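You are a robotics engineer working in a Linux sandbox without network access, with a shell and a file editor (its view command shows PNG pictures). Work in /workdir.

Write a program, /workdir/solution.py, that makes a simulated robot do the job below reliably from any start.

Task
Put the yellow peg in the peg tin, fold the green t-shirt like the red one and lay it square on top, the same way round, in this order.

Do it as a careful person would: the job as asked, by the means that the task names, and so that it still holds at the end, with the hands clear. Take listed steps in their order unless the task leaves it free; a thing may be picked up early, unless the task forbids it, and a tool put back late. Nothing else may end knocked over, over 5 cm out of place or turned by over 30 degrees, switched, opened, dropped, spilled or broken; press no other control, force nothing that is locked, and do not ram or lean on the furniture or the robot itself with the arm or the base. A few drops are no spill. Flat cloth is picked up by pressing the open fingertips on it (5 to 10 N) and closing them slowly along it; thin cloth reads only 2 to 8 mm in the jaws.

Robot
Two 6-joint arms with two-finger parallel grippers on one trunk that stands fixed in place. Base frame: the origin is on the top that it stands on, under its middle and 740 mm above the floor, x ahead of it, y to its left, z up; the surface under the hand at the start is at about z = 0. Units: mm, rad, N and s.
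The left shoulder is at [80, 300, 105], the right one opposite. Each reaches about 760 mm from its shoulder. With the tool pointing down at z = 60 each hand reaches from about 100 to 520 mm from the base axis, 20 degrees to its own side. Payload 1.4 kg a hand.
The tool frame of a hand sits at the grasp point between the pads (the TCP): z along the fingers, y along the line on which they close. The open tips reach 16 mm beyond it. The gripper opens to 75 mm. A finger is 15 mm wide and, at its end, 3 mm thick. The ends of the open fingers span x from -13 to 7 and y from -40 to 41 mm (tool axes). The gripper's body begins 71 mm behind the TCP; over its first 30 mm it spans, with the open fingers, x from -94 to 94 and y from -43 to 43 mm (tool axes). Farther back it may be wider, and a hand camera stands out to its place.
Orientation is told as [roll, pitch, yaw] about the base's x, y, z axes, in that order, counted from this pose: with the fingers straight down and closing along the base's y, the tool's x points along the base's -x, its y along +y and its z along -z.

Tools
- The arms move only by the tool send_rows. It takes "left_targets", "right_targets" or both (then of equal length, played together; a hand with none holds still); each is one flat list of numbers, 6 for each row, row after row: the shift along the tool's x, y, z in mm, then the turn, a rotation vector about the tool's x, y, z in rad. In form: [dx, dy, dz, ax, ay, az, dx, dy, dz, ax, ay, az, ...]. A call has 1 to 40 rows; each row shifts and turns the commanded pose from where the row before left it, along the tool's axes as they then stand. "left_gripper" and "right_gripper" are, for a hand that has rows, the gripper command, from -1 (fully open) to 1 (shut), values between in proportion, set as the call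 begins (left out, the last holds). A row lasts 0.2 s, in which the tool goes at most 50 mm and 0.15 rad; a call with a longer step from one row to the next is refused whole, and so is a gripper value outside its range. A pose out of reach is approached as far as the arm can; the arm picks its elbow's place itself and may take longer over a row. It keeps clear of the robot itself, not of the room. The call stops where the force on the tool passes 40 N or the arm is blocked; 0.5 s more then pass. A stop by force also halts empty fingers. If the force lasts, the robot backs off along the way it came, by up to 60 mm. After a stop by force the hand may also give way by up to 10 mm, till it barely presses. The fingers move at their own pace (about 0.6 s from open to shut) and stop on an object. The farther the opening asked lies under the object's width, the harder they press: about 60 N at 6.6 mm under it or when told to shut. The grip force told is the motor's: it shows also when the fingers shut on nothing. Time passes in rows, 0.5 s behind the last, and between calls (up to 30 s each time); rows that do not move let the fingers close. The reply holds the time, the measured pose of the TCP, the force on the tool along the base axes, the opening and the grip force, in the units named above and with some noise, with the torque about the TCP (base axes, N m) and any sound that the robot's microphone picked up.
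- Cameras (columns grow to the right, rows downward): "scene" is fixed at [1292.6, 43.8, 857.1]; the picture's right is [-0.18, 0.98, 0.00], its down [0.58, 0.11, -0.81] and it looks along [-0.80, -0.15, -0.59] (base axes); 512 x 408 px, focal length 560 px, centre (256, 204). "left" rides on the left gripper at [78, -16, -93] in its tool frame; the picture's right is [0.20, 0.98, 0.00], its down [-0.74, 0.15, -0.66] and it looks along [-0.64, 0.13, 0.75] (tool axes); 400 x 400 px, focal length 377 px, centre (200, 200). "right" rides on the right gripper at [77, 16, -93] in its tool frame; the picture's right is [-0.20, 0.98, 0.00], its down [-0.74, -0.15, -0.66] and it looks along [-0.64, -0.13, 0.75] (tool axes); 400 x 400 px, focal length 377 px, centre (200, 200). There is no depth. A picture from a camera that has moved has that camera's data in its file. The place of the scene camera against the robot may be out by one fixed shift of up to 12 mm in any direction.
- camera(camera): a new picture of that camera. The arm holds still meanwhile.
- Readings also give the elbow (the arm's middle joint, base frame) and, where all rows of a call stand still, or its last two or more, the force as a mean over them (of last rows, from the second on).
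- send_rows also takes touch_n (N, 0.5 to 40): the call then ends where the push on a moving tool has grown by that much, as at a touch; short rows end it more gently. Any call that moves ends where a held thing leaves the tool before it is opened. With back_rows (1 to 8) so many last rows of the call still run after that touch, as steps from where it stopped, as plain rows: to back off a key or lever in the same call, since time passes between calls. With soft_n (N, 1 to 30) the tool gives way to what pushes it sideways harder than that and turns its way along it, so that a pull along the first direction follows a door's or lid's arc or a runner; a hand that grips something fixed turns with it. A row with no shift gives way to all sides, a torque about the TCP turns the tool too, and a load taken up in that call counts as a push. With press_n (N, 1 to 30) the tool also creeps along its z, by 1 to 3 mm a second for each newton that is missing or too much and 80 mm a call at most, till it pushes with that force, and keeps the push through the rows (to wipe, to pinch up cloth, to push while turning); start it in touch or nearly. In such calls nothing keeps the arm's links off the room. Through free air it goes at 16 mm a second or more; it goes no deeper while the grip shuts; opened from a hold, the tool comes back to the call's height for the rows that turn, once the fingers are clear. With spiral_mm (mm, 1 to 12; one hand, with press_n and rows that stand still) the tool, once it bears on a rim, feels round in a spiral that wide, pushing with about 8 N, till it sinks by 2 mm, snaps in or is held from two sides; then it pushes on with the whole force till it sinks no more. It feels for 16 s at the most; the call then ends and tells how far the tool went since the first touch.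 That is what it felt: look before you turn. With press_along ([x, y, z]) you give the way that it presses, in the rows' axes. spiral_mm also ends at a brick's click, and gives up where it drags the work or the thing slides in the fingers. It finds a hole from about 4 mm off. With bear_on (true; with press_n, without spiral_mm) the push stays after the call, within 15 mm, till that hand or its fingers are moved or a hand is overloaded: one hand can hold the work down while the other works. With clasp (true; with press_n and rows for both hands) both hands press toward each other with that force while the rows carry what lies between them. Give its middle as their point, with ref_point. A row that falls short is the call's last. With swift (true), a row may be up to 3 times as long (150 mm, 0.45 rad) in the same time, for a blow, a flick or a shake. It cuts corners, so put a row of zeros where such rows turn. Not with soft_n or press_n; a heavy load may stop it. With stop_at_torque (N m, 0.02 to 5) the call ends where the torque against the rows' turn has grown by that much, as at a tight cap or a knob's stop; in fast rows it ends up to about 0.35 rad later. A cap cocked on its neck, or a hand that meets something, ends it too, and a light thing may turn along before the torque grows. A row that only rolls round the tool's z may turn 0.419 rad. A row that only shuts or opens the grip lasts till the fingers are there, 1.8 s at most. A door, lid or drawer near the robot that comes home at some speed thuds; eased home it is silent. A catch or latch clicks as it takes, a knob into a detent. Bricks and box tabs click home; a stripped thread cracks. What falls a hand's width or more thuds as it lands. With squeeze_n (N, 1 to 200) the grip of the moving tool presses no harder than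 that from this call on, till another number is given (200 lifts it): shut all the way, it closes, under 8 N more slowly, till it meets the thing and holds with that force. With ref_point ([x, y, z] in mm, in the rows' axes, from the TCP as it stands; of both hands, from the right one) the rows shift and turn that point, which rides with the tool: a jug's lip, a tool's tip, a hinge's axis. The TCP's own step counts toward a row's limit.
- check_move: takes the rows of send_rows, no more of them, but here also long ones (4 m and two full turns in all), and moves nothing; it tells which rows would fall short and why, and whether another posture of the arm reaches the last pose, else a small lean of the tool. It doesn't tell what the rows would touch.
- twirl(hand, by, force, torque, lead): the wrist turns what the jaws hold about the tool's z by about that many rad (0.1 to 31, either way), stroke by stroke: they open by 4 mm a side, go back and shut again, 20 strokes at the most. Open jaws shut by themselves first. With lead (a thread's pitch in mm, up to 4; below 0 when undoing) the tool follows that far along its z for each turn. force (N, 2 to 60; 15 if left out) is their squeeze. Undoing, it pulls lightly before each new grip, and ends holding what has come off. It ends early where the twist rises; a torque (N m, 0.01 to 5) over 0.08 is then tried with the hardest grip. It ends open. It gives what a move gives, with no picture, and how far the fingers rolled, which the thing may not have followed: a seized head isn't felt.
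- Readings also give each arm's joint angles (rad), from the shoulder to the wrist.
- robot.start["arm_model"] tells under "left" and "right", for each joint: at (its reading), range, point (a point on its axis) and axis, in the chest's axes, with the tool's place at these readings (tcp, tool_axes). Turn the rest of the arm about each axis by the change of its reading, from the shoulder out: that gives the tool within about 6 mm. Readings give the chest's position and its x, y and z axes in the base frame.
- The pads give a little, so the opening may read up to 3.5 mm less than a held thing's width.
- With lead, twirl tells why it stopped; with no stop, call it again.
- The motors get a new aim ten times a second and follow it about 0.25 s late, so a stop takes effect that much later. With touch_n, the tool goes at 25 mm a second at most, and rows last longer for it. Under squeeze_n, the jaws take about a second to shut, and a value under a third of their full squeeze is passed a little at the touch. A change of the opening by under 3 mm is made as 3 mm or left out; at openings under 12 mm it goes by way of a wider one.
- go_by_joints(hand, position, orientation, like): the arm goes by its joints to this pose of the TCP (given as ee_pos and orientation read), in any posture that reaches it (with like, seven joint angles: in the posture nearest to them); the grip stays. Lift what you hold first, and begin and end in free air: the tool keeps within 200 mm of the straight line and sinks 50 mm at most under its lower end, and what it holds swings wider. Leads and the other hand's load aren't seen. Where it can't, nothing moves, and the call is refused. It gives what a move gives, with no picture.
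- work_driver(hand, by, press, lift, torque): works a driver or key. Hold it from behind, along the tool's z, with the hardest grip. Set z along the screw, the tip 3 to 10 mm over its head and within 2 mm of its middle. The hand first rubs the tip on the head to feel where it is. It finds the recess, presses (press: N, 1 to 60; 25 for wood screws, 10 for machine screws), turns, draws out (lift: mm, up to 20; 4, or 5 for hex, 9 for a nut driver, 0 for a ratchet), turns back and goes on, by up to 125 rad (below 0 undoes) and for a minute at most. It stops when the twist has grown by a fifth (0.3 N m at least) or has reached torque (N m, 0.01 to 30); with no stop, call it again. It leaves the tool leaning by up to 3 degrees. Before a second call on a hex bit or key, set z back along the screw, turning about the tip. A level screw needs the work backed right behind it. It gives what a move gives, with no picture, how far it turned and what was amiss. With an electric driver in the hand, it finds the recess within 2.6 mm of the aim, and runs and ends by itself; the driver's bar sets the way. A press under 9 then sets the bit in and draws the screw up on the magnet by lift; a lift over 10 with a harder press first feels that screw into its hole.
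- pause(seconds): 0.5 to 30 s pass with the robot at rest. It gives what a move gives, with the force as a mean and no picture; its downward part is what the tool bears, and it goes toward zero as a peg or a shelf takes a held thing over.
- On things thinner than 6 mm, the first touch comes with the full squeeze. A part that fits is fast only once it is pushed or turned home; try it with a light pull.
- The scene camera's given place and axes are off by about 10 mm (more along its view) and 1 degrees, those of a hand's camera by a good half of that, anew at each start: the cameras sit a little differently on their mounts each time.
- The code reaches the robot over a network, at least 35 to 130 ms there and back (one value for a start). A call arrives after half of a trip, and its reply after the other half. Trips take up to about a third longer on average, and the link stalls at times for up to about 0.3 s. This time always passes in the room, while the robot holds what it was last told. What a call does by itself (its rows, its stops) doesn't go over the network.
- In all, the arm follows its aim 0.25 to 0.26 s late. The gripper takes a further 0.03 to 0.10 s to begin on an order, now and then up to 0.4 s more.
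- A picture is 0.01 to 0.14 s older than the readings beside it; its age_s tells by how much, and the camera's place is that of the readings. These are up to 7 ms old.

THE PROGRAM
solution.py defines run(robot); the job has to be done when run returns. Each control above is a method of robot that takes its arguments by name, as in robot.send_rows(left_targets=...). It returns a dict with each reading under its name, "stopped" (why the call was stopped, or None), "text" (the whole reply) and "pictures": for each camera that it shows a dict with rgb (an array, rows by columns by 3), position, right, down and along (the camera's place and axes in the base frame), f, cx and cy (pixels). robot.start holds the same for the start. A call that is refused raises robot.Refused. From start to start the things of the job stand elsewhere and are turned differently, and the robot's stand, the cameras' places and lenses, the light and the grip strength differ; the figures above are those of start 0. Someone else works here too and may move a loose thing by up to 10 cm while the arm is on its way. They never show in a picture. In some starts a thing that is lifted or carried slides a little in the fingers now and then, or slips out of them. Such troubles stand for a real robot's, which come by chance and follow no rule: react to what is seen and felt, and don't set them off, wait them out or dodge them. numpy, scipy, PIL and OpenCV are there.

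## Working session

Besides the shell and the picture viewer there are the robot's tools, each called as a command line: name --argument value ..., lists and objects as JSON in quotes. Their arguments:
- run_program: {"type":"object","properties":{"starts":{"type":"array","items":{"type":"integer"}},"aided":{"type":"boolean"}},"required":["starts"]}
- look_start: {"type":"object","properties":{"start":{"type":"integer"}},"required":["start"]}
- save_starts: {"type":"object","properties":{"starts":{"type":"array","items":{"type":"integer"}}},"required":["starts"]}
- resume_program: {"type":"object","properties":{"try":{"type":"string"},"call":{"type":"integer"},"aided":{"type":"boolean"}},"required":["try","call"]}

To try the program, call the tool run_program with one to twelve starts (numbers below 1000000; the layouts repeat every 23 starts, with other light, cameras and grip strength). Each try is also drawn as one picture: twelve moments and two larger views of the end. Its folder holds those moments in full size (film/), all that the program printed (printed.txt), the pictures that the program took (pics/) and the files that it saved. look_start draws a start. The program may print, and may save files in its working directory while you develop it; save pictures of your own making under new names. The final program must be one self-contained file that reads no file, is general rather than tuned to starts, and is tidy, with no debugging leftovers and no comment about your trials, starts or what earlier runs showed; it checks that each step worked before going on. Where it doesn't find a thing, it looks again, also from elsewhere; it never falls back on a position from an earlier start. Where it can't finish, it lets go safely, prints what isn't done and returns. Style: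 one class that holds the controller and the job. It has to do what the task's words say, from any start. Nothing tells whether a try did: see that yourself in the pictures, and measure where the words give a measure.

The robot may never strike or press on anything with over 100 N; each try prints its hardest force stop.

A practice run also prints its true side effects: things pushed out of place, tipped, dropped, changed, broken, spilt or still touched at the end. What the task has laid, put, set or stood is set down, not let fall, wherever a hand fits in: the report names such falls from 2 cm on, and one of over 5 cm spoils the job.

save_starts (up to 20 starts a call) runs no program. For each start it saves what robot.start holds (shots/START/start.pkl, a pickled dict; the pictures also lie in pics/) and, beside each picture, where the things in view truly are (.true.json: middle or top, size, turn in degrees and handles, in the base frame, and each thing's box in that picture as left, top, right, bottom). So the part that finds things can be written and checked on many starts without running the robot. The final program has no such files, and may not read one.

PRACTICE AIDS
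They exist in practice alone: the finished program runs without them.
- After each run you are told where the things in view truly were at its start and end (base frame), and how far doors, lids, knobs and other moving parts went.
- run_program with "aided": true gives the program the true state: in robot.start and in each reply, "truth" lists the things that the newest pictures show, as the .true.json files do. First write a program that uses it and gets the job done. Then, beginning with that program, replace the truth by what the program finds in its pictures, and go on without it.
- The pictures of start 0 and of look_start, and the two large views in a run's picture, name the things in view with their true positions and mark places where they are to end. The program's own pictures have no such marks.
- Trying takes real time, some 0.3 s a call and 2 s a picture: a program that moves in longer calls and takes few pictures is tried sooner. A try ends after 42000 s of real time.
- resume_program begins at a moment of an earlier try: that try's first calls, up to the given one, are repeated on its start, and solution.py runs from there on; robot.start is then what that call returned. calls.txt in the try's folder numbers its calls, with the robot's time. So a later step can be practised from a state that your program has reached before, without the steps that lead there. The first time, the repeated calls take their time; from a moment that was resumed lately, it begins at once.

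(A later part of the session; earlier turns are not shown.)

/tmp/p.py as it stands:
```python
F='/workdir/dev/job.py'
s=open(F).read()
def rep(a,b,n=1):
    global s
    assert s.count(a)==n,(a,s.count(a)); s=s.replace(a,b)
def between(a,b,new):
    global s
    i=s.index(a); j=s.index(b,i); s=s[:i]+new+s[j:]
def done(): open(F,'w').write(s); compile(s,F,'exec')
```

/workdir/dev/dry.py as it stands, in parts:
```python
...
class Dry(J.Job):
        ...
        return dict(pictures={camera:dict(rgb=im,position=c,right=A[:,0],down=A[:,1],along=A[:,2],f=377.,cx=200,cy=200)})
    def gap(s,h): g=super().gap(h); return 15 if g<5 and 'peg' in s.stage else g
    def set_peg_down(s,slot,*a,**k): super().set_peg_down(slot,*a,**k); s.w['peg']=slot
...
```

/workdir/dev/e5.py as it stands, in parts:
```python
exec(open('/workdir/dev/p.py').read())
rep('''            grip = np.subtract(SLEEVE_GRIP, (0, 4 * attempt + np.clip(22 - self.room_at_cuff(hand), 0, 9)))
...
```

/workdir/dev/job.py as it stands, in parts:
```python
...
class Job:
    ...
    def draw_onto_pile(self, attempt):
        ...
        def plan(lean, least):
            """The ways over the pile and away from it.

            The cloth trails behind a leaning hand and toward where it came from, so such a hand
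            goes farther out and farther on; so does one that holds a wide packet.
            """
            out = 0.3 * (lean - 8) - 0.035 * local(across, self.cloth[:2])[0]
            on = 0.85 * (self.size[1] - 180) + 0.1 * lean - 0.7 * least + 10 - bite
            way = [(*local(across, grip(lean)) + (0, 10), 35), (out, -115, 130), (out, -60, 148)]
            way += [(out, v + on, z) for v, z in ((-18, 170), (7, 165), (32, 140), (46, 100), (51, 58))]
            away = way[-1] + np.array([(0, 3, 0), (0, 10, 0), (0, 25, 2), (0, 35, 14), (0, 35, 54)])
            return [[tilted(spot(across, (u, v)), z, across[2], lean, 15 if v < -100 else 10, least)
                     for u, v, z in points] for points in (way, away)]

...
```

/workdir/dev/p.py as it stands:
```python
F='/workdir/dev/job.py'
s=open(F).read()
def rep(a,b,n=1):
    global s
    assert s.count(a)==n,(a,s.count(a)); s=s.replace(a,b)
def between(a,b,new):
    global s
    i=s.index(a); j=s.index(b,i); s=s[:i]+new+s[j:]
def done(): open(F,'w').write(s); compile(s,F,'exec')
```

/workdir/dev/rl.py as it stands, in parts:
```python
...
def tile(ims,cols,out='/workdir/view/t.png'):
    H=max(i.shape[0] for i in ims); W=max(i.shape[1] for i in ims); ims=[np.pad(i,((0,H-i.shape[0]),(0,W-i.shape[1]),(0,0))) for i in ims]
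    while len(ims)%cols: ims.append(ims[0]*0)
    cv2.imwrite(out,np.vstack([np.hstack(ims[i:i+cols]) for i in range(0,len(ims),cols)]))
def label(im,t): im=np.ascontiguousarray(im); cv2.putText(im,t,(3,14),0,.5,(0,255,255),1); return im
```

```bash
cd /workdir/dev; pkill -f dry.py; grep -n "gap" fake.py; cat sqs.py | head -40; timeout 500 python3 sqs.py ../runs/056_start* 2>&1 | tail -60
```

```text
32:            if h+'_gripper' in kw: s.r[h+'_finger_gap']=max(4,37.5*(1-kw[h+'_gripper']))
from rl import *
ims=[]; cols=int(sys.argv[1])
for d in sys.argv[2:]:
    T=open(d+'/out.txt').read().strip().split('\n'); R=[l[l.index('REP')+4:] for l in T if 'REP' in l]
    print(d[-3:])
    for r in R: print('  ',r.replace(', ',',').replace('. ',' ').replace('.]',']'))
    L=log(d); p=pickle.load(open(d+'/end.pkl','rb'))['pile']; E=[e for e in L if 'tag' in e and 'p' in e]
    row=[]
    for e in E[:cols]:
        im=ortho(e,p,55,(140,125),1.4); cv2.rectangle(im,(int(1.4*(125-94)),int(1.4*(140-114))),(int(1.4*(125+94)),int(1.4*(140+114))),(0,255,255),1); row.append(label(im,d[-3:]))
    ims+=row+[row[0]*0]*(cols-len(row))
tile(ims,cols)
Traceback (most recent call last):
  File "/workdir/dev/sqs.py", line 2, in <module>
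    ims=[]; cols=int(sys.argv[1])
                 ~~~^^^^^^^^^^^^^
ValueError: invalid literal for int() with base 10: '../runs/056_start659'
```

```bash
cd /workdir/dev; timeout 500 python3 sqs.py 2 ../runs/056_start* 2>&1 | cut -c1-150 | tail -80
```

```text
659
   hull [-96 -93] [113  99] ang 1 fold 3 collar 3
     true [[-93,-91],[114,-77],[92,98],[-84,97]] ang 2 hem [-94 -96] neck [-91   3] top 88.0 red [0 0]
   hull [-108  -94] [105 103] ang 0 fold 3 collar 5
     true [[-98,-92],[99,-81],[94,94],[-89,99]] ang 1 hem [ -99 -100] neck [-103    4] top 79.0 red [0 0]
671
   hull [-93 -91] [118 109] ang -1 fold 4 collar 9
     true [[-89,-91],[113,-86],[101,101],[-81,100]] ang 1 hem [-91 -74] neck [-86  22] top 90.0 red [0 0]
   hull [-109  -94] [112 108] ang 1 fold 4 collar 7
     true [[-90,-97],[109,-87],[102,100],[-88,103]] ang 1 hem [-92 -69] neck [-97  17] top 84.0 red [0 0]
672
   hull [-100 -102] [107 105] ang -7 fold -2 collar 1
     true [[-99,-98],[112,-88],[108,89],[-80,98]] ang 0 hem [-99 -82] neck [-76  18] top 87.0 red [0 0]
   hull [-107 -102] [103 101] ang -1 fold -2 collar 0
     true [[-102,-99],[102,-88],[99,87],[-88,98]] ang 0 hem [-103  -85] neck [-97  13] top 78.0 red [0 0]
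673
   hull [-92 -77] [115 107] ang 3 fold 17 collar 11
     true [[-95,-67],[110,-61],[103,103],[-78,98]] ang 2 hem [-93 -75] neck [-86   8] top 85.0 red [0 0]
   hull [-110  -83] [105 105] ang 3 fold 14 collar 8
     true [[-97,-69],[101,-64],[102,100],[-103,89]] ang 2 hem [-96 -78] neck [-101    5] top 80.0 red [-1 -0]
   hull [-107  -85] [109 102] ang -1 fold 10 collar 9
     true [[-98,-70],[102,-68],[104,93],[-86,98]] ang 0 hem [-95 -78] neck [-98  -0] top 80.0 red [-1 -0]
   hull [-107  -95] [111  97] ang -2 fold -3 collar 1
     true [[-100,-80],[102,-80],[106,80],[-77,95]] ang -2 hem [-95 -77] neck [-97 -12] top 82.0 red [-1 -0]
674
   hull [-102  -98] [110  86] ang -1 fold -7 collar -5
     true [[-92,-98],[97,-91],[89,85],[-99,80]] ang 2 hem [-91 -87] neck [-98  -3] top 83.0 red [0 0]
   hull [-131  -96] [94 92] ang 3 fold -1 collar -4
     true [[-111,-102],[89,-84],[72,91],[-127,76]] ang 5 hem [-105 -104] neck [-117   -9] top 75.0 red [-1  0]
675
   hull [-98 -77] [117 116] ang 4 fold 26 collar 18
     true [[-75,-77],[119,-47],[91,117],[-87,101]] ang 7 hem [-92 -74] neck [-86   5] top 87.0 red [0 0]
   hull [-118  -82] [114 111] ang 8 fold 24 collar 11
     true [[-79,-82],[114,-48],[88,116],[-100,98]] ang 8 hem [-93 -78] neck [-97   1] top 77.0 red [0 0]
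   hull [-113  -89] [112 107] ang 6 fold 16 collar 7
     true [[-74,-90],[115,-53],[92,108],[-102,85]] ang 9 hem [-91 -78] neck [-90  -7] top 80.0 red [0 0]
   hull [-108  -94] [113 107] ang 1 fold 10 collar 6
     true [[-75,-93],[117,-54],[91,105],[-97,78]] ang 10 hem [-91 -77] neck [-88 -12] top 81.0 red [0 0]
   hull [-106 -100] [113 107] ang 8 fold 10 collar 3
     true [[-74,-99],[118,-54],[90,104],[-81,95]] ang 9 hem [-91 -77] neck [-88 -18] top 84.0 red [0 0]
676
   hull [-89 -87] [129 115] ang 5 fold 19 collar 6
     true [[-73,-89],[129,-64],[104,110],[-78,93]] ang 6 hem [-78 -63] neck [-78  -0] top 91.0 red [0 0]
   hull [-109  -88] [124 116] ang 6 fold 19 collar 7
     true [[-78,-88],[117,-66],[99,109],[-91,95]] ang 5 hem [-82 -66] neck [-95  -4] top 81.0 red [0 0]
   hull [-101  -98] [120  96] ang 2 fold 0 collar 1
     true [[-78,-97],[116,-87],[109,90],[-86,82]] ang 3 hem [-81 -62] neck [-91 -13] top 82.0 red [-0 -1]
   hull [-110  -96] [116  97] ang 2 fold 1 collar -1
     true [[-78,-98],[112,-85],[108,89],[-90,83]] ang 3 hem [-82 -63] neck [-99 -15] top 81.0 red [-0 -1]
677
   hull [ -99 -108] [116 106] ang 3 fold 10 collar -2
     true [[-65,-109],[114,-69],[97,107],[-78,108]] ang 6 hem [-99 -79] neck [-86 -10] top 78.0 red [0 0]
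   hull [-110 -107] [112 105] ang 3 fold 8 collar -1
     true [[-72,-108],[110,-70],[96,106],[-81,109]] ang 6 hem [-100  -81] neck [-96 -11] top 78.0 red [0 0]
   hull [-107 -110] [112 105] ang 1 fold 3 collar -2
     true [[-71,-109],[111,-73],[101,100],[-81,109]] ang 4 hem [-99 -81] neck [-92 -14] top 76.0 red [0 0]
678
   hull [-100  -98] [109 114] ang -2 fold 5 collar 11
     true [[-103,-78],[103,-80],[103,96],[-81,107]] ang -2 hem [-97 -76] neck [-91   8] top 88.0 red [0 0]
   hull [-112  -98] [109 110] ang -3 fold 2 collar 11
     true [[-89,-96],[92,-86],[100,91],[-92,110]] ang -1 hem [-98 -77] neck [-103    3] top 81.0 red [0 0]
690
   hull [-98 -87] [113  92] ang 2 fold 3 collar 1
     true [[-100,-79],[105,-75],[93,101],[-87,89]] ang 2 hem [-97 -90] neck [-81  22] top 90.0 red [0 0]
   hull [-100  -88] [108  94] ang 2 fold 4 collar 1
     true [[-101,-82],[101,-77],[91,101],[-105,80]] ang 4 hem [-102  -98] neck [-89  19] top 81.0 red [0 0]
691
   hull [-97 -90] [111 109] ang -1 fold 6 collar 10
     true [[-97,-92],[113,-80],[90,107],[-77,105]] ang 2 hem [-95 -87] neck [-89   9] top 91.0 red [0 0]
   hull [-107  -92] [109 105] ang 3 fold 5 collar 8
     true [[-98,-92],[108,-80],[89,106],[-88,104]] ang 2 hem [-97 -90] neck [-99   6] top 82.0 red [0 0]
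693
   hull [-98 -85] [115 113] ang -3 fold 17 collar 14
     true [[-92,-82],[120,-64],[98,111],[-81,105]] ang 4 hem [-99 -79] neck [-75  16] top 91.0 red [0 0]
   hull [-102  -90] [109 112] ang -1 fold 14 collar 11
     true [[-93,-88],[112,-71],[95,105],[-90,104]] ang 3 hem [-104  -88] neck [-87  12] top 82.0 red [0 0]
   hull [-103  -98] [112 104] ang -2 fold 6 collar 3
     true [[-95,-93],[112,-79],[99,95],[-90,100]] ang 1 hem [-103  -87] neck [-86   5] top 82.0 red [0 0]
```

```bash
cd /workdir/dev; python3 - <<'E'
exec(open('/workdir/dev/p.py').read())
rep("- 0.7 * least + 10 - bite","- 0.7 * least + 2 - bite")
done()
E
sed -i 's/max(4,37.5/max(5,37.5/' fake.py
cd /workdir; cp dev/job.py solution.py; cp dev/job.py dev/job_057.py; python3 -c "import solution"; awk 'length>104' solution.py | wc -l; diff dev/job_056.py solution.py; cd dev; (nohup python3 -u dry.py $(seq 0 22) > dry057.txt 2>&1 &)
```

```text
0
968c968
<             on = 0.85 * (self.size[1] - 180) + 0.1 * lean - 0.7 * least + 10 - bite
---
>             on = 0.85 * (self.size[1] - 180) + 0.1 * lean - 0.7 * least + 2 - bite
```

run_program --starts '[694,695,696,697,698,699,700,701,702,703,704,705]'

```text
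start 694: the program ran to its end; ended at 328 s after 135 calls; force stops 0; side effects: none; picture: runs/057_start694/film.png
truly, at the start (base frame, mm): yellow peg middle [503.0, -175.0, 8.0], turned -135.0 degrees; camp tin top [326.0, -231.0, 4.0], turned 99.0 degrees; green t-shirt middle [357.0, 184.0, 2.0], its own corners (two of the hem, then the upper outer ends) [[599.0, 336.0, 2.0], [577.0, 3.0, 2.0], [226.0, -60.0, 3.0], [259.0, 444.0, 3.0]], the middle of its top edge [155.0, 197.0, 2.0], 100% lying open; dolly peg middle [337.0, -268.0, 12.0], turned -171.0 degrees; dolly peg middle [322.0, -251.0, 12.0], turned 9.0 degrees; peg tin middle [326.0, -231.0, 18.0], turned 99.0 degrees; kitchen scale tare button middle [65.0, -494.0, 139.0], slid to -0.0 (shut 0.0, open 2.0); kitchen scale middle [120.0, -580.0, 129.0], turned 180.0 degrees
truly, at the end (base frame, mm): yellow peg middle [331.0, -209.0, 12.0], turned -172.0 degrees; camp tin top [326.0, -231.0, 4.0], turned 99.0 degrees; green t-shirt middle [469.0, 594.0, 55.0], its own corners (two of the hem, then the upper outer ends) [[403.0, 501.0, 52.0], [373.0, 586.0, 46.0], [476.0, 532.0, 64.0], [496.0, 609.0, 52.0]], the middle of its top edge [383.0, 534.0, 47.0], 26% lying open; lamp battery middle [270.0, -520.0, 141.0], turned 94.0 degrees; kitchen scale tare button middle [65.0, -494.0, 139.0], slid to -0.0 (shut 0.0, open 2.0); kitchen scale middle [120.0, -580.0, 129.0], turned 180.0 degrees; battery charger middle [440.0, -580.0, 150.0], turned -90.0 degrees; dolly peg middle [337.0, -268.0, 12.0], turned -171.0 degrees; dolly peg middle [322.0, -251.0, 12.0], turned 9.0 degrees; peg tin middle [326.0, -231.0, 18.0], turned 99.0 degrees; folded red t-shirt middle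 [460.0, 587.0, 31.0], turned 124.0 degrees; folded blue t-shirt middle [458.0, 598.0, 10.0], turned 122.0 degrees
truly, parts that move: kitchen scale tare button slides from 0 (shut) to 2 (open) mm: -0 at the start, -0 to -0 on the way, -0 at the end
The peg is in the tin and the green shirt lies folded on the red one.

start 695: the program ran to its end; ended at 330 s after 137 calls; force stops 0; side effects: none; picture: runs/057_start695/film.png
truly, at the start (base frame, mm): yellow peg middle [425.0, -208.0, 8.0], turned -144.0 degrees; green t-shirt middle [366.0, 131.0, 2.0], its own corners (two of the hem, then the upper outer ends) [[599.0, 295.0, 2.0], [596.0, -38.0, 2.0], [249.0, -120.0, 3.0], [254.0, 385.0, 3.0]], the middle of its top edge [163.0, 133.0, 2.0], 100% lying open; peg tin middle [286.0, -239.0, 18.0], turned 84.0 degrees; dolly peg middle [277.0, -257.0, 12.0], turned -6.0 degrees; lamp battery middle [270.0, -520.0, 141.0], turned 94.0 degrees; battery charger middle [440.0, -580.0, 150.0], turned -90.0 degrees; folded red t-shirt middle [375.0, 580.0, 31.0], turned 103.0 degrees; folded blue t-shirt middle [373.0, 582.0, 10.0], turned 101.0 degrees; kitchen scale tare button middle [65.0, -494.0, 139.0], slid to -0.0 (shut 0.0, open 2.0); kitchen scale middle [120.0, -580.0, 129.0], turned 180.0 degrees
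truly, at the end (base frame, mm): yellow peg middle [296.0, -216.0, 12.0], turned 174.0 degrees; camp tin top [286.0, -239.0, 4.0], turned 84.0 degrees; green t-shirt middle [379.0, 571.0, 54.0], its own corners (two of the hem, then the upper outer ends) [[289.0, 509.0, 49.0], [272.0, 592.0, 46.0], [373.0, 538.0, 53.0], [328.0, 611.0, 52.0]], the middle of its top edge [284.0, 542.0, 59.0], 26% lying open; lamp battery middle [270.0, -520.0, 141.0], turned 94.0 degrees; kitchen scale tare button middle [65.0, -494.0, 139.0], slid to -0.0 (shut 0.0, open 2.0); kitchen scale middle [120.0, -580.0, 129.0], turned 180.0 degrees; battery charger middle [440.0, -580.0, 150.0], turned -90.0 degrees; dolly peg middle [287.0, -277.0, 12.0], turned 174.0 degrees; dolly peg middle [277.0, -257.0, 12.0], turned -6.0 degrees; peg tin middle [286.0, -239.0, 18.0], turned 84.0 degrees; folded red t-shirt middle [375.0, 580.0, 31.0], turned 103.0 degrees; folded blue t-shirt middle [373.0, 582.0, 10.0], turned 101.0 degrees
truly, parts that move: kitchen scale tare button slides from 0 (shut) to 2 (open) mm: -0 at the start, -0 to -0 on the way, -0 at the end
The peg is in the tin and the green shirt lies folded on the red one.

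start 696: the program ran to its end; ended at 345 s after 137 calls; force stops 0; side effects: none; picture: runs/057_start696/film.png
truly, at the start (base frame, mm): yellow peg middle [498.0, -290.0, 8.0], turned -80.0 degrees; camp tin top [359.0, -364.0, 4.0], turned 106.0 degrees; green t-shirt middle [461.0, 17.0, 2.0], its own corners (two of the hem, then the upper outer ends) [[690.0, 187.0, 2.0], [695.0, -146.0, 2.0], [350.0, -237.0, 3.0], [342.0, 267.0, 3.0]], the middle of its top edge [258.0, 14.0, 2.0], 100% lying open; peg tin middle [359.0, -364.0, 18.0], turned 106.0 degrees; dolly peg middle [358.0, -384.0, 12.0], turned 16.0 degrees; dolly peg middle [375.0, -399.0, 12.0], turned -164.0 degrees; folded red t-shirt middle [366.0, 442.0, 31.0], turned 70.0 degrees; folded blue t-shirt middle [371.0, 447.0, 10.0], turned 68.0 degrees
truly, at the end (base frame, mm): yellow peg middle [376.0, -343.0, 27.0], turned 14.0 degrees; camp tin top [360.0, -364.0, 4.0], turned 106.0 degrees; green t-shirt middle [371.0, 430.0, 54.0], its own corners (two of the hem, then the upper outer ends) [[264.0, 435.0, 49.0], [299.0, 504.0, 48.0], [335.0, 398.0, 55.0], [357.0, 490.0, 51.0]], the middle of its top edge [271.0, 456.0, 49.0], 26% lying open; folded red t-shirt middle [365.0, 442.0, 31.0], turned 70.0 degrees; dolly peg middle [358.0, -384.0, 12.0], turned 16.0 degrees; peg tin middle [360.0, -364.0, 18.0], turned 106.0 degrees; dolly peg middle [375.0, -399.0, 12.0], turned -164.0 degrees; folded blue t-shirt middle [371.0, 447.0, 10.0], turned 68.0 degrees
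The peg is in the tin and the green shirt lies folded on the red one.

start 697: the program ran to its end; ended at 331 s after 135 calls; force stops 0; side effects: none; picture: runs/057_start697/film.png
truly, at the start (base frame, mm): yellow peg middle [523.0, -215.0, 8.0], turned -65.0 degrees; camp tin top [326.0, -161.0, 4.0], turned 94.0 degrees; green t-shirt middle [348.0, 156.0, 2.0], its own corners (two of the hem, then the upper outer ends) [[585.0, 315.0, 2.0], [574.0, -18.0, 2.0], [225.0, -92.0, 3.0], [241.0, 412.0, 3.0]], the middle of its top edge [145.0, 163.0, 2.0], 100% lying open; dolly peg middle [334.0, -198.0, 12.0], turned -176.0 degrees; dolly peg middle [321.0, -180.0, 12.0], turned 4.0 degrees; peg tin middle [326.0, -161.0, 18.0], turned 94.0 degrees; folded red t-shirt middle [422.0, 504.0, 31.0], turned 102.0 degrees; folded blue t-shirt middle [419.0, 506.0, 10.0], turned 100.0 degrees; kitchen scale middle [70.0, -580.0, 129.0], turned 180.0 degrees
truly, at the end (base frame, mm): yellow peg middle [328.0, -139.0, 12.0], turned 5.0 degrees; camp tin top [326.0, -161.0, 4.0], turned 94.0 degrees; green t-shirt middle [426.0, 493.0, 53.0], its own corners (two of the hem, then the upper outer ends) [[330.0, 434.0, 50.0], [324.0, 514.0, 47.0], [412.0, 455.0, 53.0], [392.0, 519.0, 47.0]], the middle of its top edge [328.0, 460.0, 49.0], 27% lying open; battery charger middle [390.0, -580.0, 150.0], turned -90.0 degrees; lamp battery middle [220.0, -520.0, 141.0], turned 94.0 degrees; dolly peg middle [334.0, -198.0, 12.0], turned -176.0 degrees; dolly peg middle [321.0, -180.0, 12.0], turned 4.0 degrees; peg tin middle [326.0, -161.0, 18.0], turned 94.0 degrees; folded red t-shirt middle [421.0, 504.0, 31.0], turned 102.0 degrees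; folded blue t-shirt middle [419.0, 506.0, 10.0], turned 100.0 degrees; kitchen scale middle [70.0, -580.0, 129.0], turned 180.0 degrees; kitchen scale tare button middle [15.0, -494.0, 139.0], slid to -0.0 (shut 0.0, open 2.0)
truly, parts that move: kitchen scale tare button slides from 0 (shut) to 2 (open) mm: -0 at the start, -0 to -0 on the way, -0 at the end
The peg is in the tin and the green shirt lies folded on the red one.

start 698: the program ran to its end; ended at 373 s after 151 calls; force stops 0; side effects: none; picture: runs/057_start698/film.png
truly, at the start (base frame, mm): yellow peg middle [462.0, -295.0, 8.0], turned -125.0 degrees; camp tin top [391.0, -140.0, 4.0], turned 93.0 degrees; green t-shirt middle [386.0, 155.0, 2.0], its own corners (two of the hem, then the upper outer ends) [[612.0, 329.0, 2.0], [623.0, -4.0, 2.0], [279.0, -101.0, 3.0], [263.0, 403.0, 3.0]], the middle of its top edge [183.0, 148.0, 2.0], 100% lying open; dolly peg middle [398.0, -177.0, 12.0], turned -177.0 degrees; dolly peg middle [385.0, -159.0, 12.0], turned 3.0 degrees; peg tin middle [391.0, -140.0, 18.0], turned 93.0 degrees; lamp battery middle [270.0, -520.0, 141.0], turned 94.0 degrees; folded red t-shirt middle [495.0, 546.0, 31.0], turned 92.0 degrees; battery charger middle [440.0, -580.0, 150.0], turned -90.0 degrees; folded blue t-shirt middle [495.0, 554.0, 10.0], turned 89.0 degrees; kitchen scale middle [120.0, -580.0, 129.0], turned 180.0 degrees
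truly, at the end (base frame, mm): yellow peg middle [397.0, -117.0, 12.0], turned -178.0 degrees; camp tin top [391.0, -140.0, 4.0], turned 93.0 degrees; green t-shirt middle [499.0, 542.0, 54.0], its own corners (two of the hem, then the upper outer ends) [[407.0, 490.0, 48.0], [404.0, 578.0, 43.0], [473.0, 468.0, 55.0], [455.0, 600.0, 62.0]], the middle of its top edge [400.0, 522.0, 48.0], 25% lying open; lamp battery middle [270.0, -520.0, 141.0], turned 94.0 degrees; lamp battery middle [270.0, -600.0, 141.0], turned 97.0 degrees; kitchen scale middle [120.0, -580.0, 129.0], turned 180.0 degrees; battery charger middle [440.0, -580.0, 150.0], turned -90.0 degrees; folded red t-shirt middle [495.0, 546.0, 31.0], turned 92.0 degrees; dolly peg middle [398.0, -177.0, 12.0], turned -177.0 degrees; dolly peg middle [385.0, -159.0, 12.0], turned 3.0 degrees; folded blue t-shirt middle [495.0, 554.0, 10.0], turned 89.0 degrees; peg tin middle [391.0, -140.0, 18.0], turned 93.0 degrees
The peg is in the tin and the green shirt lies folded on the red one.

start 699: the program ran to its end; ended at 356 s after 154 calls; force stops 0; side effects: none; picture: runs/057_start699/film.png
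truly, at the start (base frame, mm): yellow peg middle [523.0, -134.0, 8.0], turned 166.0 degrees; camp tin top [307.0, -227.0, 4.0], turned 50.0 degrees; green t-shirt middle [329.0, 140.0, 2.0], its own corners (two of the hem, then the upper outer ends) [[568.0, 295.0, 2.0], [552.0, -37.0, 2.0], [202.0, -106.0, 3.0], [227.0, 398.0, 3.0]], the middle of its top edge [126.0, 150.0, 2.0], 100% lying open; dolly peg middle [287.0, -260.0, 12.0], turned 140.0 degrees; peg tin middle [307.0, -227.0, 18.0], turned 50.0 degrees; dolly peg middle [290.0, -237.0, 12.0], turned -40.0 degrees; kitchen scale tare button middle [15.0, -494.0, 139.0], slid to -0.0 (shut 0.0, open 2.0); kitchen scale middle [70.0, -580.0, 129.0], turned 180.0 degrees
truly, at the end (base frame, mm): yellow peg middle [330.0, -208.0, 12.0], turned 142.0 degrees; camp tin top [307.0, -227.0, 4.0], turned 50.0 degrees; green t-shirt middle [229.0, 556.0, 53.0], its own corners (two of the hem, then the upper outer ends) [[151.0, 471.0, 49.0], [122.0, 567.0, 49.0], [218.0, 507.0, 52.0], [189.0, 576.0, 47.0]], the middle of its top edge [124.0, 529.0, 50.0], 29% lying open; lamp battery middle [220.0, -520.0, 141.0], turned 94.0 degrees; lamp battery middle [220.0, -600.0, 141.0], turned 97.0 degrees; battery charger middle [390.0, -580.0, 150.0], turned -90.0 degrees; kitchen scale tare button middle [15.0, -494.0, 139.0], slid to -0.0 (shut 0.0, open 2.0); kitchen scale middle [70.0, -580.0, 129.0], turned 180.0 degrees; folded red t-shirt middle [225.0, 561.0, 31.0], turned 107.0 degrees; dolly peg middle [287.0, -260.0, 12.0], turned 140.0 degrees; dolly peg middle [290.0, -237.0, 12.0], turned -40.0 degrees; peg tin middle [307.0, -227.0, 18.0], turned 50.0 degrees
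truly, parts that move: kitchen scale tare button slides from 0 (shut) to 2 (open) mm: -0 at the start, -0 to -0 on the way, -0 at the end
The peg is in the tin and the green shirt lies folded on the red one.

start 700: the program ran to its end; ended at 380 s after 158 calls; force stops 0; side effects: none; picture: runs/057_start700/film.png
truly, at the start (base frame, mm): yellow peg middle [453.0, -163.0, 8.0], turned 39.0 degrees; camp tin top [302.0, -185.0, 4.0], turned 91.0 degrees; green t-shirt middle [355.0, 143.0, 2.0], its own corners (two of the hem, then the upper outer ends) [[579.0, 319.0, 2.0], [593.0, -14.0, 2.0], [251.0, -114.0, 3.0], [230.0, 390.0, 3.0]], the middle of its top edge [152.0, 134.0, 2.0], 100% lying open; dolly peg middle [308.0, -222.0, 12.0], turned -179.0 degrees; dolly peg middle [295.0, -204.0, 12.0], turned 1.0 degrees; peg tin middle [302.0, -185.0, 18.0], turned 91.0 degrees; folded red t-shirt middle [480.0, 574.0, 31.0], turned 104.0 degrees; folded blue t-shirt middle [478.0, 576.0, 10.0], turned 101.0 degrees; kitchen scale tare button middle [65.0, -494.0, 139.0], slid to -0.0 (shut 0.0, open 2.0); kitchen scale middle [120.0, -580.0, 129.0], turned 180.0 degrees
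truly, at the end (base frame, mm): yellow peg middle [309.0, -163.0, 12.0], turned 0.0 degrees; camp tin top [302.0, -185.0, 4.0], turned 91.0 degrees; green t-shirt middle [492.0, 575.0, 53.0], its own corners (two of the hem, then the upper outer ends) [[401.0, 519.0, 52.0], [390.0, 606.0, 52.0], [483.0, 514.0, 54.0], [439.0, 590.0, 48.0]], the middle of its top edge [396.0, 532.0, 52.0], 28% lying open; lamp battery middle [270.0, -520.0, 141.0], turned 94.0 degrees; kitchen scale tare button middle [65.0, -494.0, 139.0], slid to -0.0 (shut 0.0, open 2.0); kitchen scale middle [120.0, -580.0, 129.0], turned 180.0 degrees; battery charger middle [440.0, -580.0, 150.0], turned -90.0 degrees; dolly peg middle [308.0, -222.0, 12.0], turned -179.0 degrees; dolly peg middle [295.0, -204.0, 12.0], turned 1.0 degrees; peg tin middle [302.0, -185.0, 18.0], turned 91.0 degrees; folded red t-shirt middle [480.0, 573.0, 31.0], turned 104.0 degrees; folded blue t-shirt middle [478.0, 576.0, 10.0], turned 101.0 degrees
truly, parts that move: kitchen scale tare button slides from 0 (shut) to 2 (open) mm: -0 at the start, -0 to -0 on the way, -0 at the end
The peg is in the tin and the green shirt lies folded on the red one.

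start 701: the program ran to its end; ended at 342 s after 144 calls; force stops 0; side effects: none; picture: runs/057_start701/film.png
truly, at the start (base frame, mm): yellow peg middle [503.0, -252.0, 8.0], turned 91.0 degrees; camp tin top [385.0, -307.0, 4.0], turned 68.0 degrees; green t-shirt middle [345.0, 21.0, 2.0], its own corners (two of the hem, then the upper outer ends) [[566.0, 201.0, 2.0], [586.0, -131.0, 2.0], [246.0, -238.0, 3.0], [214.0, 265.0, 3.0]], the middle of its top edge [143.0, 8.0, 2.0], 100% lying open; peg tin middle [385.0, -307.0, 18.0], turned 68.0 degrees; dolly peg middle [371.0, -322.0, 12.0], turned -22.0 degrees; dolly peg middle [375.0, -344.0, 12.0], turned 158.0 degrees; folded red t-shirt middle [362.0, 424.0, 31.0], turned 81.0 degrees; folded blue t-shirt middle [365.0, 438.0, 10.0], turned 79.0 degrees; lamp battery middle [220.0, -670.0, 141.0], turned 94.0 degrees; battery charger middle [390.0, -730.0, 150.0], turned -90.0 degrees
truly, at the end (base frame, mm): yellow peg middle [394.0, -287.0, 12.0], turned -21.0 degrees; camp tin top [385.0, -307.0, 4.0], turned 68.0 degrees; green t-shirt middle [362.0, 419.0, 52.0], its own corners (two of the hem, then the upper outer ends) [[247.0, 407.0, 50.0], [267.0, 476.0, 48.0], [337.0, 389.0, 53.0], [336.0, 466.0, 50.0]], the middle of its top edge [261.0, 420.0, 48.0], 28% lying open; folded red t-shirt middle [362.0, 424.0, 31.0], turned 81.0 degrees; lamp battery middle [220.0, -670.0, 141.0], turned 94.0 degrees; dolly peg middle [375.0, -344.0, 12.0], turned 158.0 degrees; dolly peg middle [371.0, -322.0, 12.0], turned -22.0 degrees; peg tin middle [385.0, -307.0, 18.0], turned 68.0 degrees; kitchen scale tare button middle [15.0, -644.0, 139.0], slid to -0.0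 (shut 0.0, open 2.0); battery charger middle [390.0, -730.0, 150.0], turned -90.0 degrees; kitchen scale middle [70.0, -730.0, 129.0], turned 180.0 degrees
truly, parts that move: kitchen scale tare button slides from 0 (shut) to 2 (open) mm: -0 at the start, -0 to -0 on the way, -0 at the end
The peg is in the tin and the green shirt lies folded on the red one.

start 702: the program ran to its end; ended at 377 s after 155 calls; force stops 0; side effects: none; picture: runs/057_start702/film.png
truly, at the start (base frame, mm): yellow peg middle [511.0, -317.0, 8.0], turned 84.0 degrees; camp tin top [351.0, -311.0, 4.0], turned 124.0 degrees; green t-shirt middle [345.0, 55.0, 2.0], its own corners (two of the hem, then the upper outer ends) [[566.0, 235.0, 2.0], [586.0, -97.0, 2.0], [246.0, -204.0, 3.0], [215.0, 299.0, 3.0]], the middle of its top edge [142.0, 42.0, 2.0], 100% lying open; dolly peg middle [376.0, -340.0, 12.0], turned -146.0 degrees; peg tin middle [351.0, -311.0, 18.0], turned 124.0 degrees; dolly peg middle [356.0, -331.0, 12.0], turned 34.0 degrees; folded red t-shirt middle [362.0, 487.0, 31.0], turned 71.0 degrees; folded blue t-shirt middle [367.0, 493.0, 10.0], turned 69.0 degrees
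truly, at the end (base frame, mm): yellow peg middle [350.0, -294.0, 12.0], turned 32.0 degrees; camp tin top [351.0, -311.0, 4.0], turned 124.0 degrees; green t-shirt middle [374.0, 487.0, 55.0], its own corners (two of the hem, then the upper outer ends) [[259.0, 497.0, 56.0], [315.0, 568.0, 47.0], [342.0, 466.0, 54.0], [376.0, 532.0, 58.0]], the middle of its top edge [274.0, 509.0, 49.0], 25% lying open; dolly peg middle [356.0, -331.0, 12.0], turned 34.0 degrees; folded red t-shirt middle [362.0, 487.0, 31.0], turned 71.0 degrees; peg tin middle [351.0, -311.0, 18.0], turned 124.0 degrees; dolly peg middle [376.0, -340.0, 12.0], turned -146.0 degrees; folded blue t-shirt middle [367.0, 493.0, 10.0], turned 69.0 degrees
The peg is in the tin and the green shirt lies folded on the red one.

start 703: the program ran to its end; ended at 342 s after 141 calls; force stops 0; side effects: none; picture: runs/057_start703/film.png
truly, at the start (base frame, mm): yellow peg middle [542.0, -146.0, 8.0], turned 111.0 degrees; camp tin top [308.0, -237.0, 4.0], turned 71.0 degrees; green t-shirt middle [331.0, 171.0, 2.0], its own corners (two of the hem, then the upper outer ends) [[559.0, 342.0, 2.0], [566.0, 9.0, 2.0], [221.0, -84.0, 3.0], [211.0, 421.0, 3.0]], the middle of its top edge [128.0, 167.0, 2.0], 100% lying open; dolly peg middle [301.0, -274.0, 12.0], turned 161.0 degrees; peg tin middle [308.0, -237.0, 18.0], turned 71.0 degrees; dolly peg middle [296.0, -253.0, 12.0], turned -19.0 degrees; folded red t-shirt middle [388.0, 554.0, 31.0], turned 79.0 degrees; folded blue t-shirt middle [391.0, 565.0, 10.0], turned 76.0 degrees; kitchen scale tare button middle [15.0, -494.0, 139.0], slid to -0.0 (shut 0.0, open 2.0); kitchen scale middle [70.0, -580.0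, 129.0], turned 180.0 degrees
truly, at the end (base frame, mm): yellow peg middle [328.0, -212.0, 12.0], turned 163.0 degrees; camp tin top [308.0, -237.0, 4.0], turned 71.0 degrees; green t-shirt middle [385.0, 548.0, 53.0], its own corners (two of the hem, then the upper outer ends) [[283.0, 559.0, 50.0], [300.0, 616.0, 48.0], [358.0, 520.0, 54.0], [367.0, 611.0, 52.0]], the middle of its top edge [279.0, 564.0, 53.0], 26% lying open; lamp battery middle [220.0, -520.0, 141.0], turned 94.0 degrees; battery charger middle [390.0, -580.0, 150.0], turned -90.0 degrees; kitchen scale middle [70.0, -580.0, 129.0], turned 180.0 degrees; dolly peg middle [301.0, -274.0, 12.0], turned 161.0 degrees; dolly peg middle [296.0, -253.0, 12.0], turned -19.0 degrees; folded red t-shirt middle [388.0, 554.0, 31.0], turned 79.0 degrees; peg tin middle [308.0, -237.0, 18.0], turned 71.0 degrees; folded blue t-shirt middle [391.0, 565.0, 10.0], turned 76.0 degrees
truly, parts that move: kitchen scale tare button slides from 0 (shut) to 2 (open) mm: -0 at the start, -0 to -0 on the way, -0 at the end
The peg is in the tin and the green shirt lies folded on the red one.

start 704: the program ran to its end; ended at 362 s after 148 calls; force stops 0; side effects: none; picture: runs/057_start704/film.png
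truly, at the start (base frame, mm): yellow peg middle [489.0, -406.0, 8.0], turned -56.0 degrees; camp tin top [478.0, -224.0, 4.0], turned 78.0 degrees; green t-shirt middle [434.0, 46.0, 2.0], its own corners (two of the hem, then the upper outer ends) [[677.0, 196.0, 2.0], [653.0, -137.0, 2.0], [301.0, -197.0, 3.0], [338.0, 307.0, 3.0]], the middle of its top edge [232.0, 61.0, 2.0], 100% lying open; dolly peg middle [467.0, -242.0, 12.0], turned -12.0 degrees; dolly peg middle [475.0, -263.0, 12.0], turned 168.0 degrees; peg tin middle [478.0, -224.0, 18.0], turned 78.0 degrees; folded red t-shirt middle [431.0, 445.0, 31.0], turned 115.0 degrees; folded blue t-shirt middle [429.0, 455.0, 10.0], turned 113.0 degrees; kitchen scale tare button middle [115.0, -594.0, 139.0], slid to -0.0 (shut 0.0, open 2.0); kitchen scale middle [170.0, -680.0, 129.0], turned 180.0 degrees
truly, at the end (base frame, mm): yellow peg middle [479.0, -205.0, 12.0], turned -12.0 degrees; camp tin top [478.0, -224.0, 4.0], turned 78.0 degrees; green t-shirt middle [438.0, 444.0, 54.0], its own corners (two of the hem, then the upper outer ends) [[356.0, 376.0, 48.0], [343.0, 445.0, 47.0], [436.0, 389.0, 60.0], [411.0, 457.0, 46.0]], the middle of its top edge [345.0, 393.0, 52.0], 26% lying open; kitchen scale tare button middle [115.0, -594.0, 139.0], slid to -0.0 (shut 0.0, open 2.0); folded red t-shirt middle [431.0, 445.0, 31.0], turned 115.0 degrees; kitchen scale middle [170.0, -680.0, 129.0], turned 180.0 degrees; folded blue t-shirt middle [429.0, 455.0, 10.0], turned 113.0 degrees; dolly peg middle [467.0, -242.0, 12.0], turned -12.0 degrees; dolly peg middle [475.0, -263.0, 12.0], turned 168.0 degrees; peg tin middle [478.0, -224.0, 18.0], turned 78.0 degrees
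truly, parts that move: kitchen scale tare button slides from 0 (shut) to 2 (open) mm: -0 at the start, -0 to -0 on the way, -0 at the end
The peg is in the tin and the green shirt lies folded on the red one.

start 705: the program ran to its end; ended at 359 s after 143 calls; force stops 0; side effects: none; picture: runs/057_start705/film.png
truly, at the start (base frame, mm): yellow peg middle [482.0, -188.0, 8.0], turned 67.0 degrees; camp tin top [347.0, -225.0, 4.0], turned 119.0 degrees; green t-shirt middle [326.0, 146.0, 2.0], its own corners (two of the hem, then the upper outer ends) [[567.0, 299.0, 2.0], [547.0, -34.0, 2.0], [197.0, -99.0, 3.0], [226.0, 405.0, 3.0]], the middle of its top edge [123.0, 158.0, 2.0], 100% lying open; dolly peg middle [370.0, -256.0, 12.0], turned -151.0 degrees; dolly peg middle [350.0, -245.0, 12.0], turned 29.0 degrees; peg tin middle [347.0, -225.0, 18.0], turned 119.0 degrees
truly, at the end (base frame, mm): yellow peg middle [340.0, -206.0, 12.0], turned 30.0 degrees; camp tin top [347.0, -225.0, 4.0], turned 119.0 degrees; green t-shirt middle [236.0, 582.0, 54.0], its own corners (two of the hem, then the upper outer ends) [[142.0, 536.0, 49.0], [140.0, 616.0, 48.0], [222.0, 583.0, 51.0], [206.0, 621.0, 53.0]], the middle of its top edge [139.0, 560.0, 54.0], 25% lying open; lamp battery middle [220.0, -520.0, 141.0], turned 94.0 degrees; battery charger middle [390.0, -580.0, 150.0], turned -90.0 degrees; kitchen scale tare button middle [15.0, -494.0, 139.0], slid to -0.0 (shut 0.0, open 2.0); kitchen scale middle [70.0, -580.0, 129.0], turned 180.0 degrees; folded red t-shirt middle [231.0, 582.0, 31.0], turned 101.0 degrees; dolly peg middle [350.0, -245.0, 12.0], turned 29.0 degrees; dolly peg middle [370.0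, -256.0, 12.0], turned -151.0 degrees; peg tin middle [347.0, -225.0, 18.0], turned 119.0 degrees
truly, parts that move: kitchen scale tare button slides from 0 (shut) to 2 (open) mm: -0 at the start, -0 to -0 on the way, -0 at the end
The peg is in the tin and the green shirt lies folded on the red one.
```

```bash
cd /workdir; grep -c "peg is in the tin and" dev/dry057.txt; grep -v "^==\|time\|peg is in" dev/dry057.txt | head; ls runs/057_start696 runs/057_start696/pics | head -120; cat runs/057_start696/calls.txt | sed -n 1,60p | cut -c1-200; cat dev/ends2.py
```

```text
0
Stopped: the yellow peg is not in the tin. Not done: putting the peg in the tin, folding the sides in, folding the shirt across, turning the shirt, lining the shirt up with the pile, laying the shirt on the pile, squaring the shirt on the pile.
Stopped: the yellow peg is not in the tin. Not done: putting the peg in the tin, folding the sides in, folding the shirt across, turning the shirt, lining the shirt up with the pile, laying the shirt on the pile, squaring the shirt on the pile.
Stopped: the yellow peg is not in the tin. Not done: putting the peg in the tin, folding the sides in, folding the shirt across, turning the shirt, lining the shirt up with the pile, laying the shirt on the pile, squaring the shirt on the pile.
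Stopped: the yellow peg is not in the tin. Not done: putting the peg in the tin, folding the sides in, folding the shirt across, turning the shirt, lining the shirt up with the pile, laying the shirt on the pile, squaring the shirt on the pile.
Stopped: the yellow peg is not in the tin. Not done: putting the peg in the tin, folding the sides in, folding the shirt across, turning the shirt, lining the shirt up with the pile, laying the shirt on the pile, squaring the shirt on the pile.
Stopped: the yellow peg is not in the tin. Not done: putting the peg in the tin, folding the sides in, folding the shirt across, turning the shirt, lining the shirt up with the pile, laying the shirt on the pile, squaring the shirt on the pile.
Stopped: the yellow peg is not in the tin. Not done: putting the peg in the tin, folding the sides in, folding the shirt across, turning the shirt, lining the shirt up with the pile, laying the shirt on the pile, squaring the shirt on the pile.
Stopped: the yellow peg is not in the tin. Not done: putting the peg in the tin, folding the sides in, folding the shirt across, turning the shirt, lining the shirt up with the pile, laying the shirt on the pile, squaring the shirt on the pile.
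Stopped: the yellow peg is not in the tin. Not done: putting the peg in the tin, folding the sides in, folding the shirt across, turning the shirt, lining the shirt up with the pile, laying the shirt on the pile, squaring the shirt on the pile.
Stopped: the yellow peg is not in the tin. Not done: putting the peg in the tin, folding the sides in, folding the shirt across, turning the shirt, lining the shirt up with the pile, laying the shirt on the pile, squaring the shirt on the pile.
runs/057_start696:
calls.txt
film
film.png
pics
printed.txt
solution.py

runs/057_start696/pics:
000_left.json
000_left.png
000_right.json
000_right.png
000_scene.json
000_scene.png
005_right.json
005_right.png
008_right.json
008_right.png
011_right.json
011_right.png
014_right.json
014_right.png
017_right.json
017_right.png
019_right.json
019_right.png
024_left.json
024_left.png
027_left.json
027_left.png
030_left.json
030_left.png
032_left.json
032_left.png
036_right.json
036_right.png
039_right.json
039_right.png
041_right.json
041_right.png
044_right.json
044_right.png
051_right.json
051_right.png
059_right.json
059_right.png
063_right.json
063_right.png
066_right.json
066_right.png
077_left.json
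077_left.png
080_left.json
080_left.png
091_left.json
091_left.png
099_left.json
099_left.png
102_left.json
102_left.png
105_right.json
105_right.png
112_left.json
112_left.png
113_right.json
113_right.png
119_left.json
119_left.png
121_left.json
121_left.png
123_left.json
123_left.png
132_left.json
132_left.png
134_left.json
134_left.png
142_left.json
142_left.png
144_left.json
144_left.png
147_left.json
147_left.png
167_left.json
167_left.png
1 4.1 s send_rows
2 8.2 s send_rows
3 10.3 s send_rows
4 10.5 s camera
5 18.2 s send_rows
6 18.4 s camera
7 27.2 s send_rows
8 27.3 s camera
9 35.2 s send_rows
10 35.4 s camera
11 42.0 s send_rows
12 42.1 s camera
13 45.2 s send_rows
14 45.4 s camera
15 49.5 s send_rows
16 56.7 s send_rows
17 56.8 s camera
18 64.5 s send_rows
19 64.7 s camera
20 69.8 s send_rows
21 70.0 s camera
22 73.1 s send_rows
23 73.3 s camera
24 77.4 s send_rows
25 80.8 s send_rows
26 81.0 s camera
27 89.8 s send_rows
28 90.0 s camera
29 94.1 s send_rows
30 94.3 s camera
31 96.2 s send_rows
32 96.4 s camera
33 98.6 s send_rows
34 100.0 s send_rows
35 102.9 s send_rows
36 104.4 s send_rows
37 108.2 s send_rows
38 108.3 s camera
39 109.8 s send_rows
40 111.7 s send_rows
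41 113.1 s send_rows
42 114.6 s send_rows
43 118.5 s send_rows
44 118.7 s camera
45 121.2 s send_rows
46 123.3 s send_rows
47 123.4 s camera
48 130.0 s send_rows
49 130.1 s camera
50 131.3 s send_rows
51 133.3 s send_rows
52 139.6 s send_rows
53 141.7 s send_rows
54 143.5 s send_rows
55 145.0 s send_rows
56 149.2 s send_rows
57 156.3 s send_rows
58 156.5 s camera
59 161.4 s send_rows
60 161.6 s camera
import sys,glob,cv2,numpy as np
sys.path.insert(0,'/workdir/dev')
from rl import *
ims=[]
for d in sys.argv[1:]:
    F=sorted(glob.glob(d+'/pics/*_left.png')); j=pic(F[-1])
    e=dict(p=j['position'],R=np.array([j['right'],j['down'],j['along']]).T,f=j['f'],file=F[-1])
    g=J.colours(j['rgb'].astype('f4'))['green']; n,l,st,c=cv2.connectedComponentsWithStats(g.astype('u1')); k=1+st[1:,4].argmax()
    ys,xs=np.nonzero(l==k); r=np.c_[(np.c_[xs,ys]-199.5)/j['f'],np.ones(len(xs))]@e['R'].T; P=e['p'][:2]+r[:,:2]*(55-e['p'][2])/r[:,2:]
    (cx,cy),(w,h),a=cv2.minAreaRect(P.astype('f4')); a=J.wrap(a,90)
    im=ortho(e,np.array([cx,cy,a]),55,(135,130),2)
    for t in range(-120,121,15): cv2.line(im,(0,270-2*t),(6,270-2*t),(255,255,255),1); cv2.line(im,(260-2*t,539),(260-2*t,533),(255,255,255),1)
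    ims.append(label(im,d[-3:]+' %.0f x %.0f'%(max(w,h),min(w,h))))
tile(ims,3)
```

View /workdir/runs/057_start696/film.png

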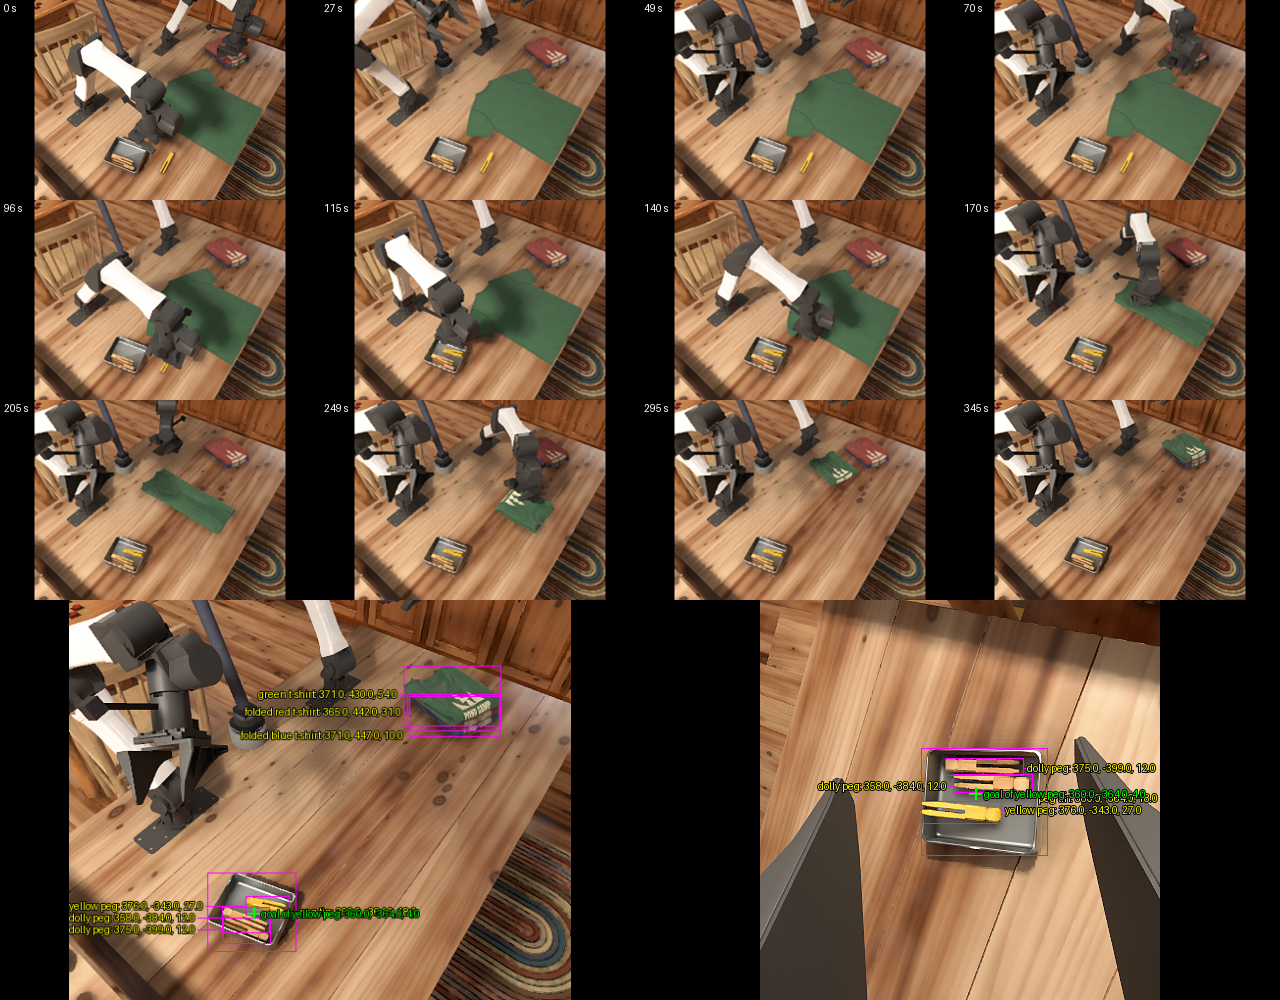

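```bash
cd /workdir/dev; sed -i 's/return 15 if g<5 and/return 15 if g<=5 and/' dry.py; cat rl.py; python3 - <<'E'
import sys,cv2,glob
sys.path.insert(0,'/workdir/dev')
from rl import *
d='/workdir/runs/057_start696/pics/'
ims=[label(cv2.imread(d+n+'_right.png')[...,::-1].copy(),n) for n in ('036','039','041','044','051','059')]
tile(ims,3)
E
```

```text
"""helpers for run folders made with tail.py"""
import sys,pickle,glob,os,json,numpy as np,cv2
sys.path.insert(0,'/workdir/dev')
import job as J
from types import SimpleNamespace as NS
LAY=pickle.load(open('/workdir/dev/layouts.pkl','rb'))
def pic(f):
    j=json.load(open(f[:-4]+'.json')); j={k:np.array(v) if isinstance(v,list) else v for k,v in j.items()}; j['rgb']=cv2.imread(f)[...,::-1].copy(); return j
def log(d):
    F=[f for f in sorted(glob.glob(d+'/pics/*.png')) if not os.path.basename(f).startswith('000')]; L=pickle.load(open(d+'/log.pkl','rb')); r=None; F=F[-max(e.get('pic',0) for e in L):] if L[0]['n']>1 else F
    for e in L:
        if 'pic' in e: e['file']=F[e['pic']-1]; e['readings']=r
        else: r=e['r']
    return L
def job(d,k=-1):
    j=J.Job(NS(start=pickle.load(open('/workdir/shots/3/start.pkl','rb')))); f=sorted(glob.glob(d+'/state_*.pkl'),key=lambda f:int(f.split('_')[-1][:-4]))[k]
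    st=pickle.load(open(f,'rb')); j.__dict__.update({k:v for k,v in st.items() if k in('arms','cloth','size','tin','pile')}); return j
def shot(j,e):
    j.readings=e['readings']; j.robot.camera=lambda camera:dict(pictures={camera:pic(e['file'])}); return j.look(e['k']['camera'])
def ortho(e,place,z,half=(170,150),s=1):
    u,v=np.meshgrid(np.arange(half[0],-half[0],-1/s),np.arange(half[1],-half[1],-1/s),indexing='ij'); P=(np.dstack([J.spot(place,np.dstack([u,v])),u*0+z])-e['p'])@e['R']
    return cv2.remap(cv2.imread(e['file']),(P[...,:2]/P[...,2:]*e['f']+199.5).astype('f4'),None,cv2.INTER_CUBIC)
def tile(ims,cols,out='/workdir/view/t.png'):
    H=max(i.shape[0] for i in ims); W=max(i.shape[1] for i in ims); ims=[np.pad(i,((0,H-i.shape[0]),(0,W-i.shape[1]),(0,0))) for i in ims]
    while len(ims)%cols: ims.append(ims[0]*0)
    cv2.imwrite(out,np.vstack([np.hstack(ims[i:i+cols]) for i in range(0,len(ims),cols)]))
def label(im,t): im=np.ascontiguousarray(im); cv2.putText(im,t,(3,14),0,.5,(0,255,255),1); return im
```

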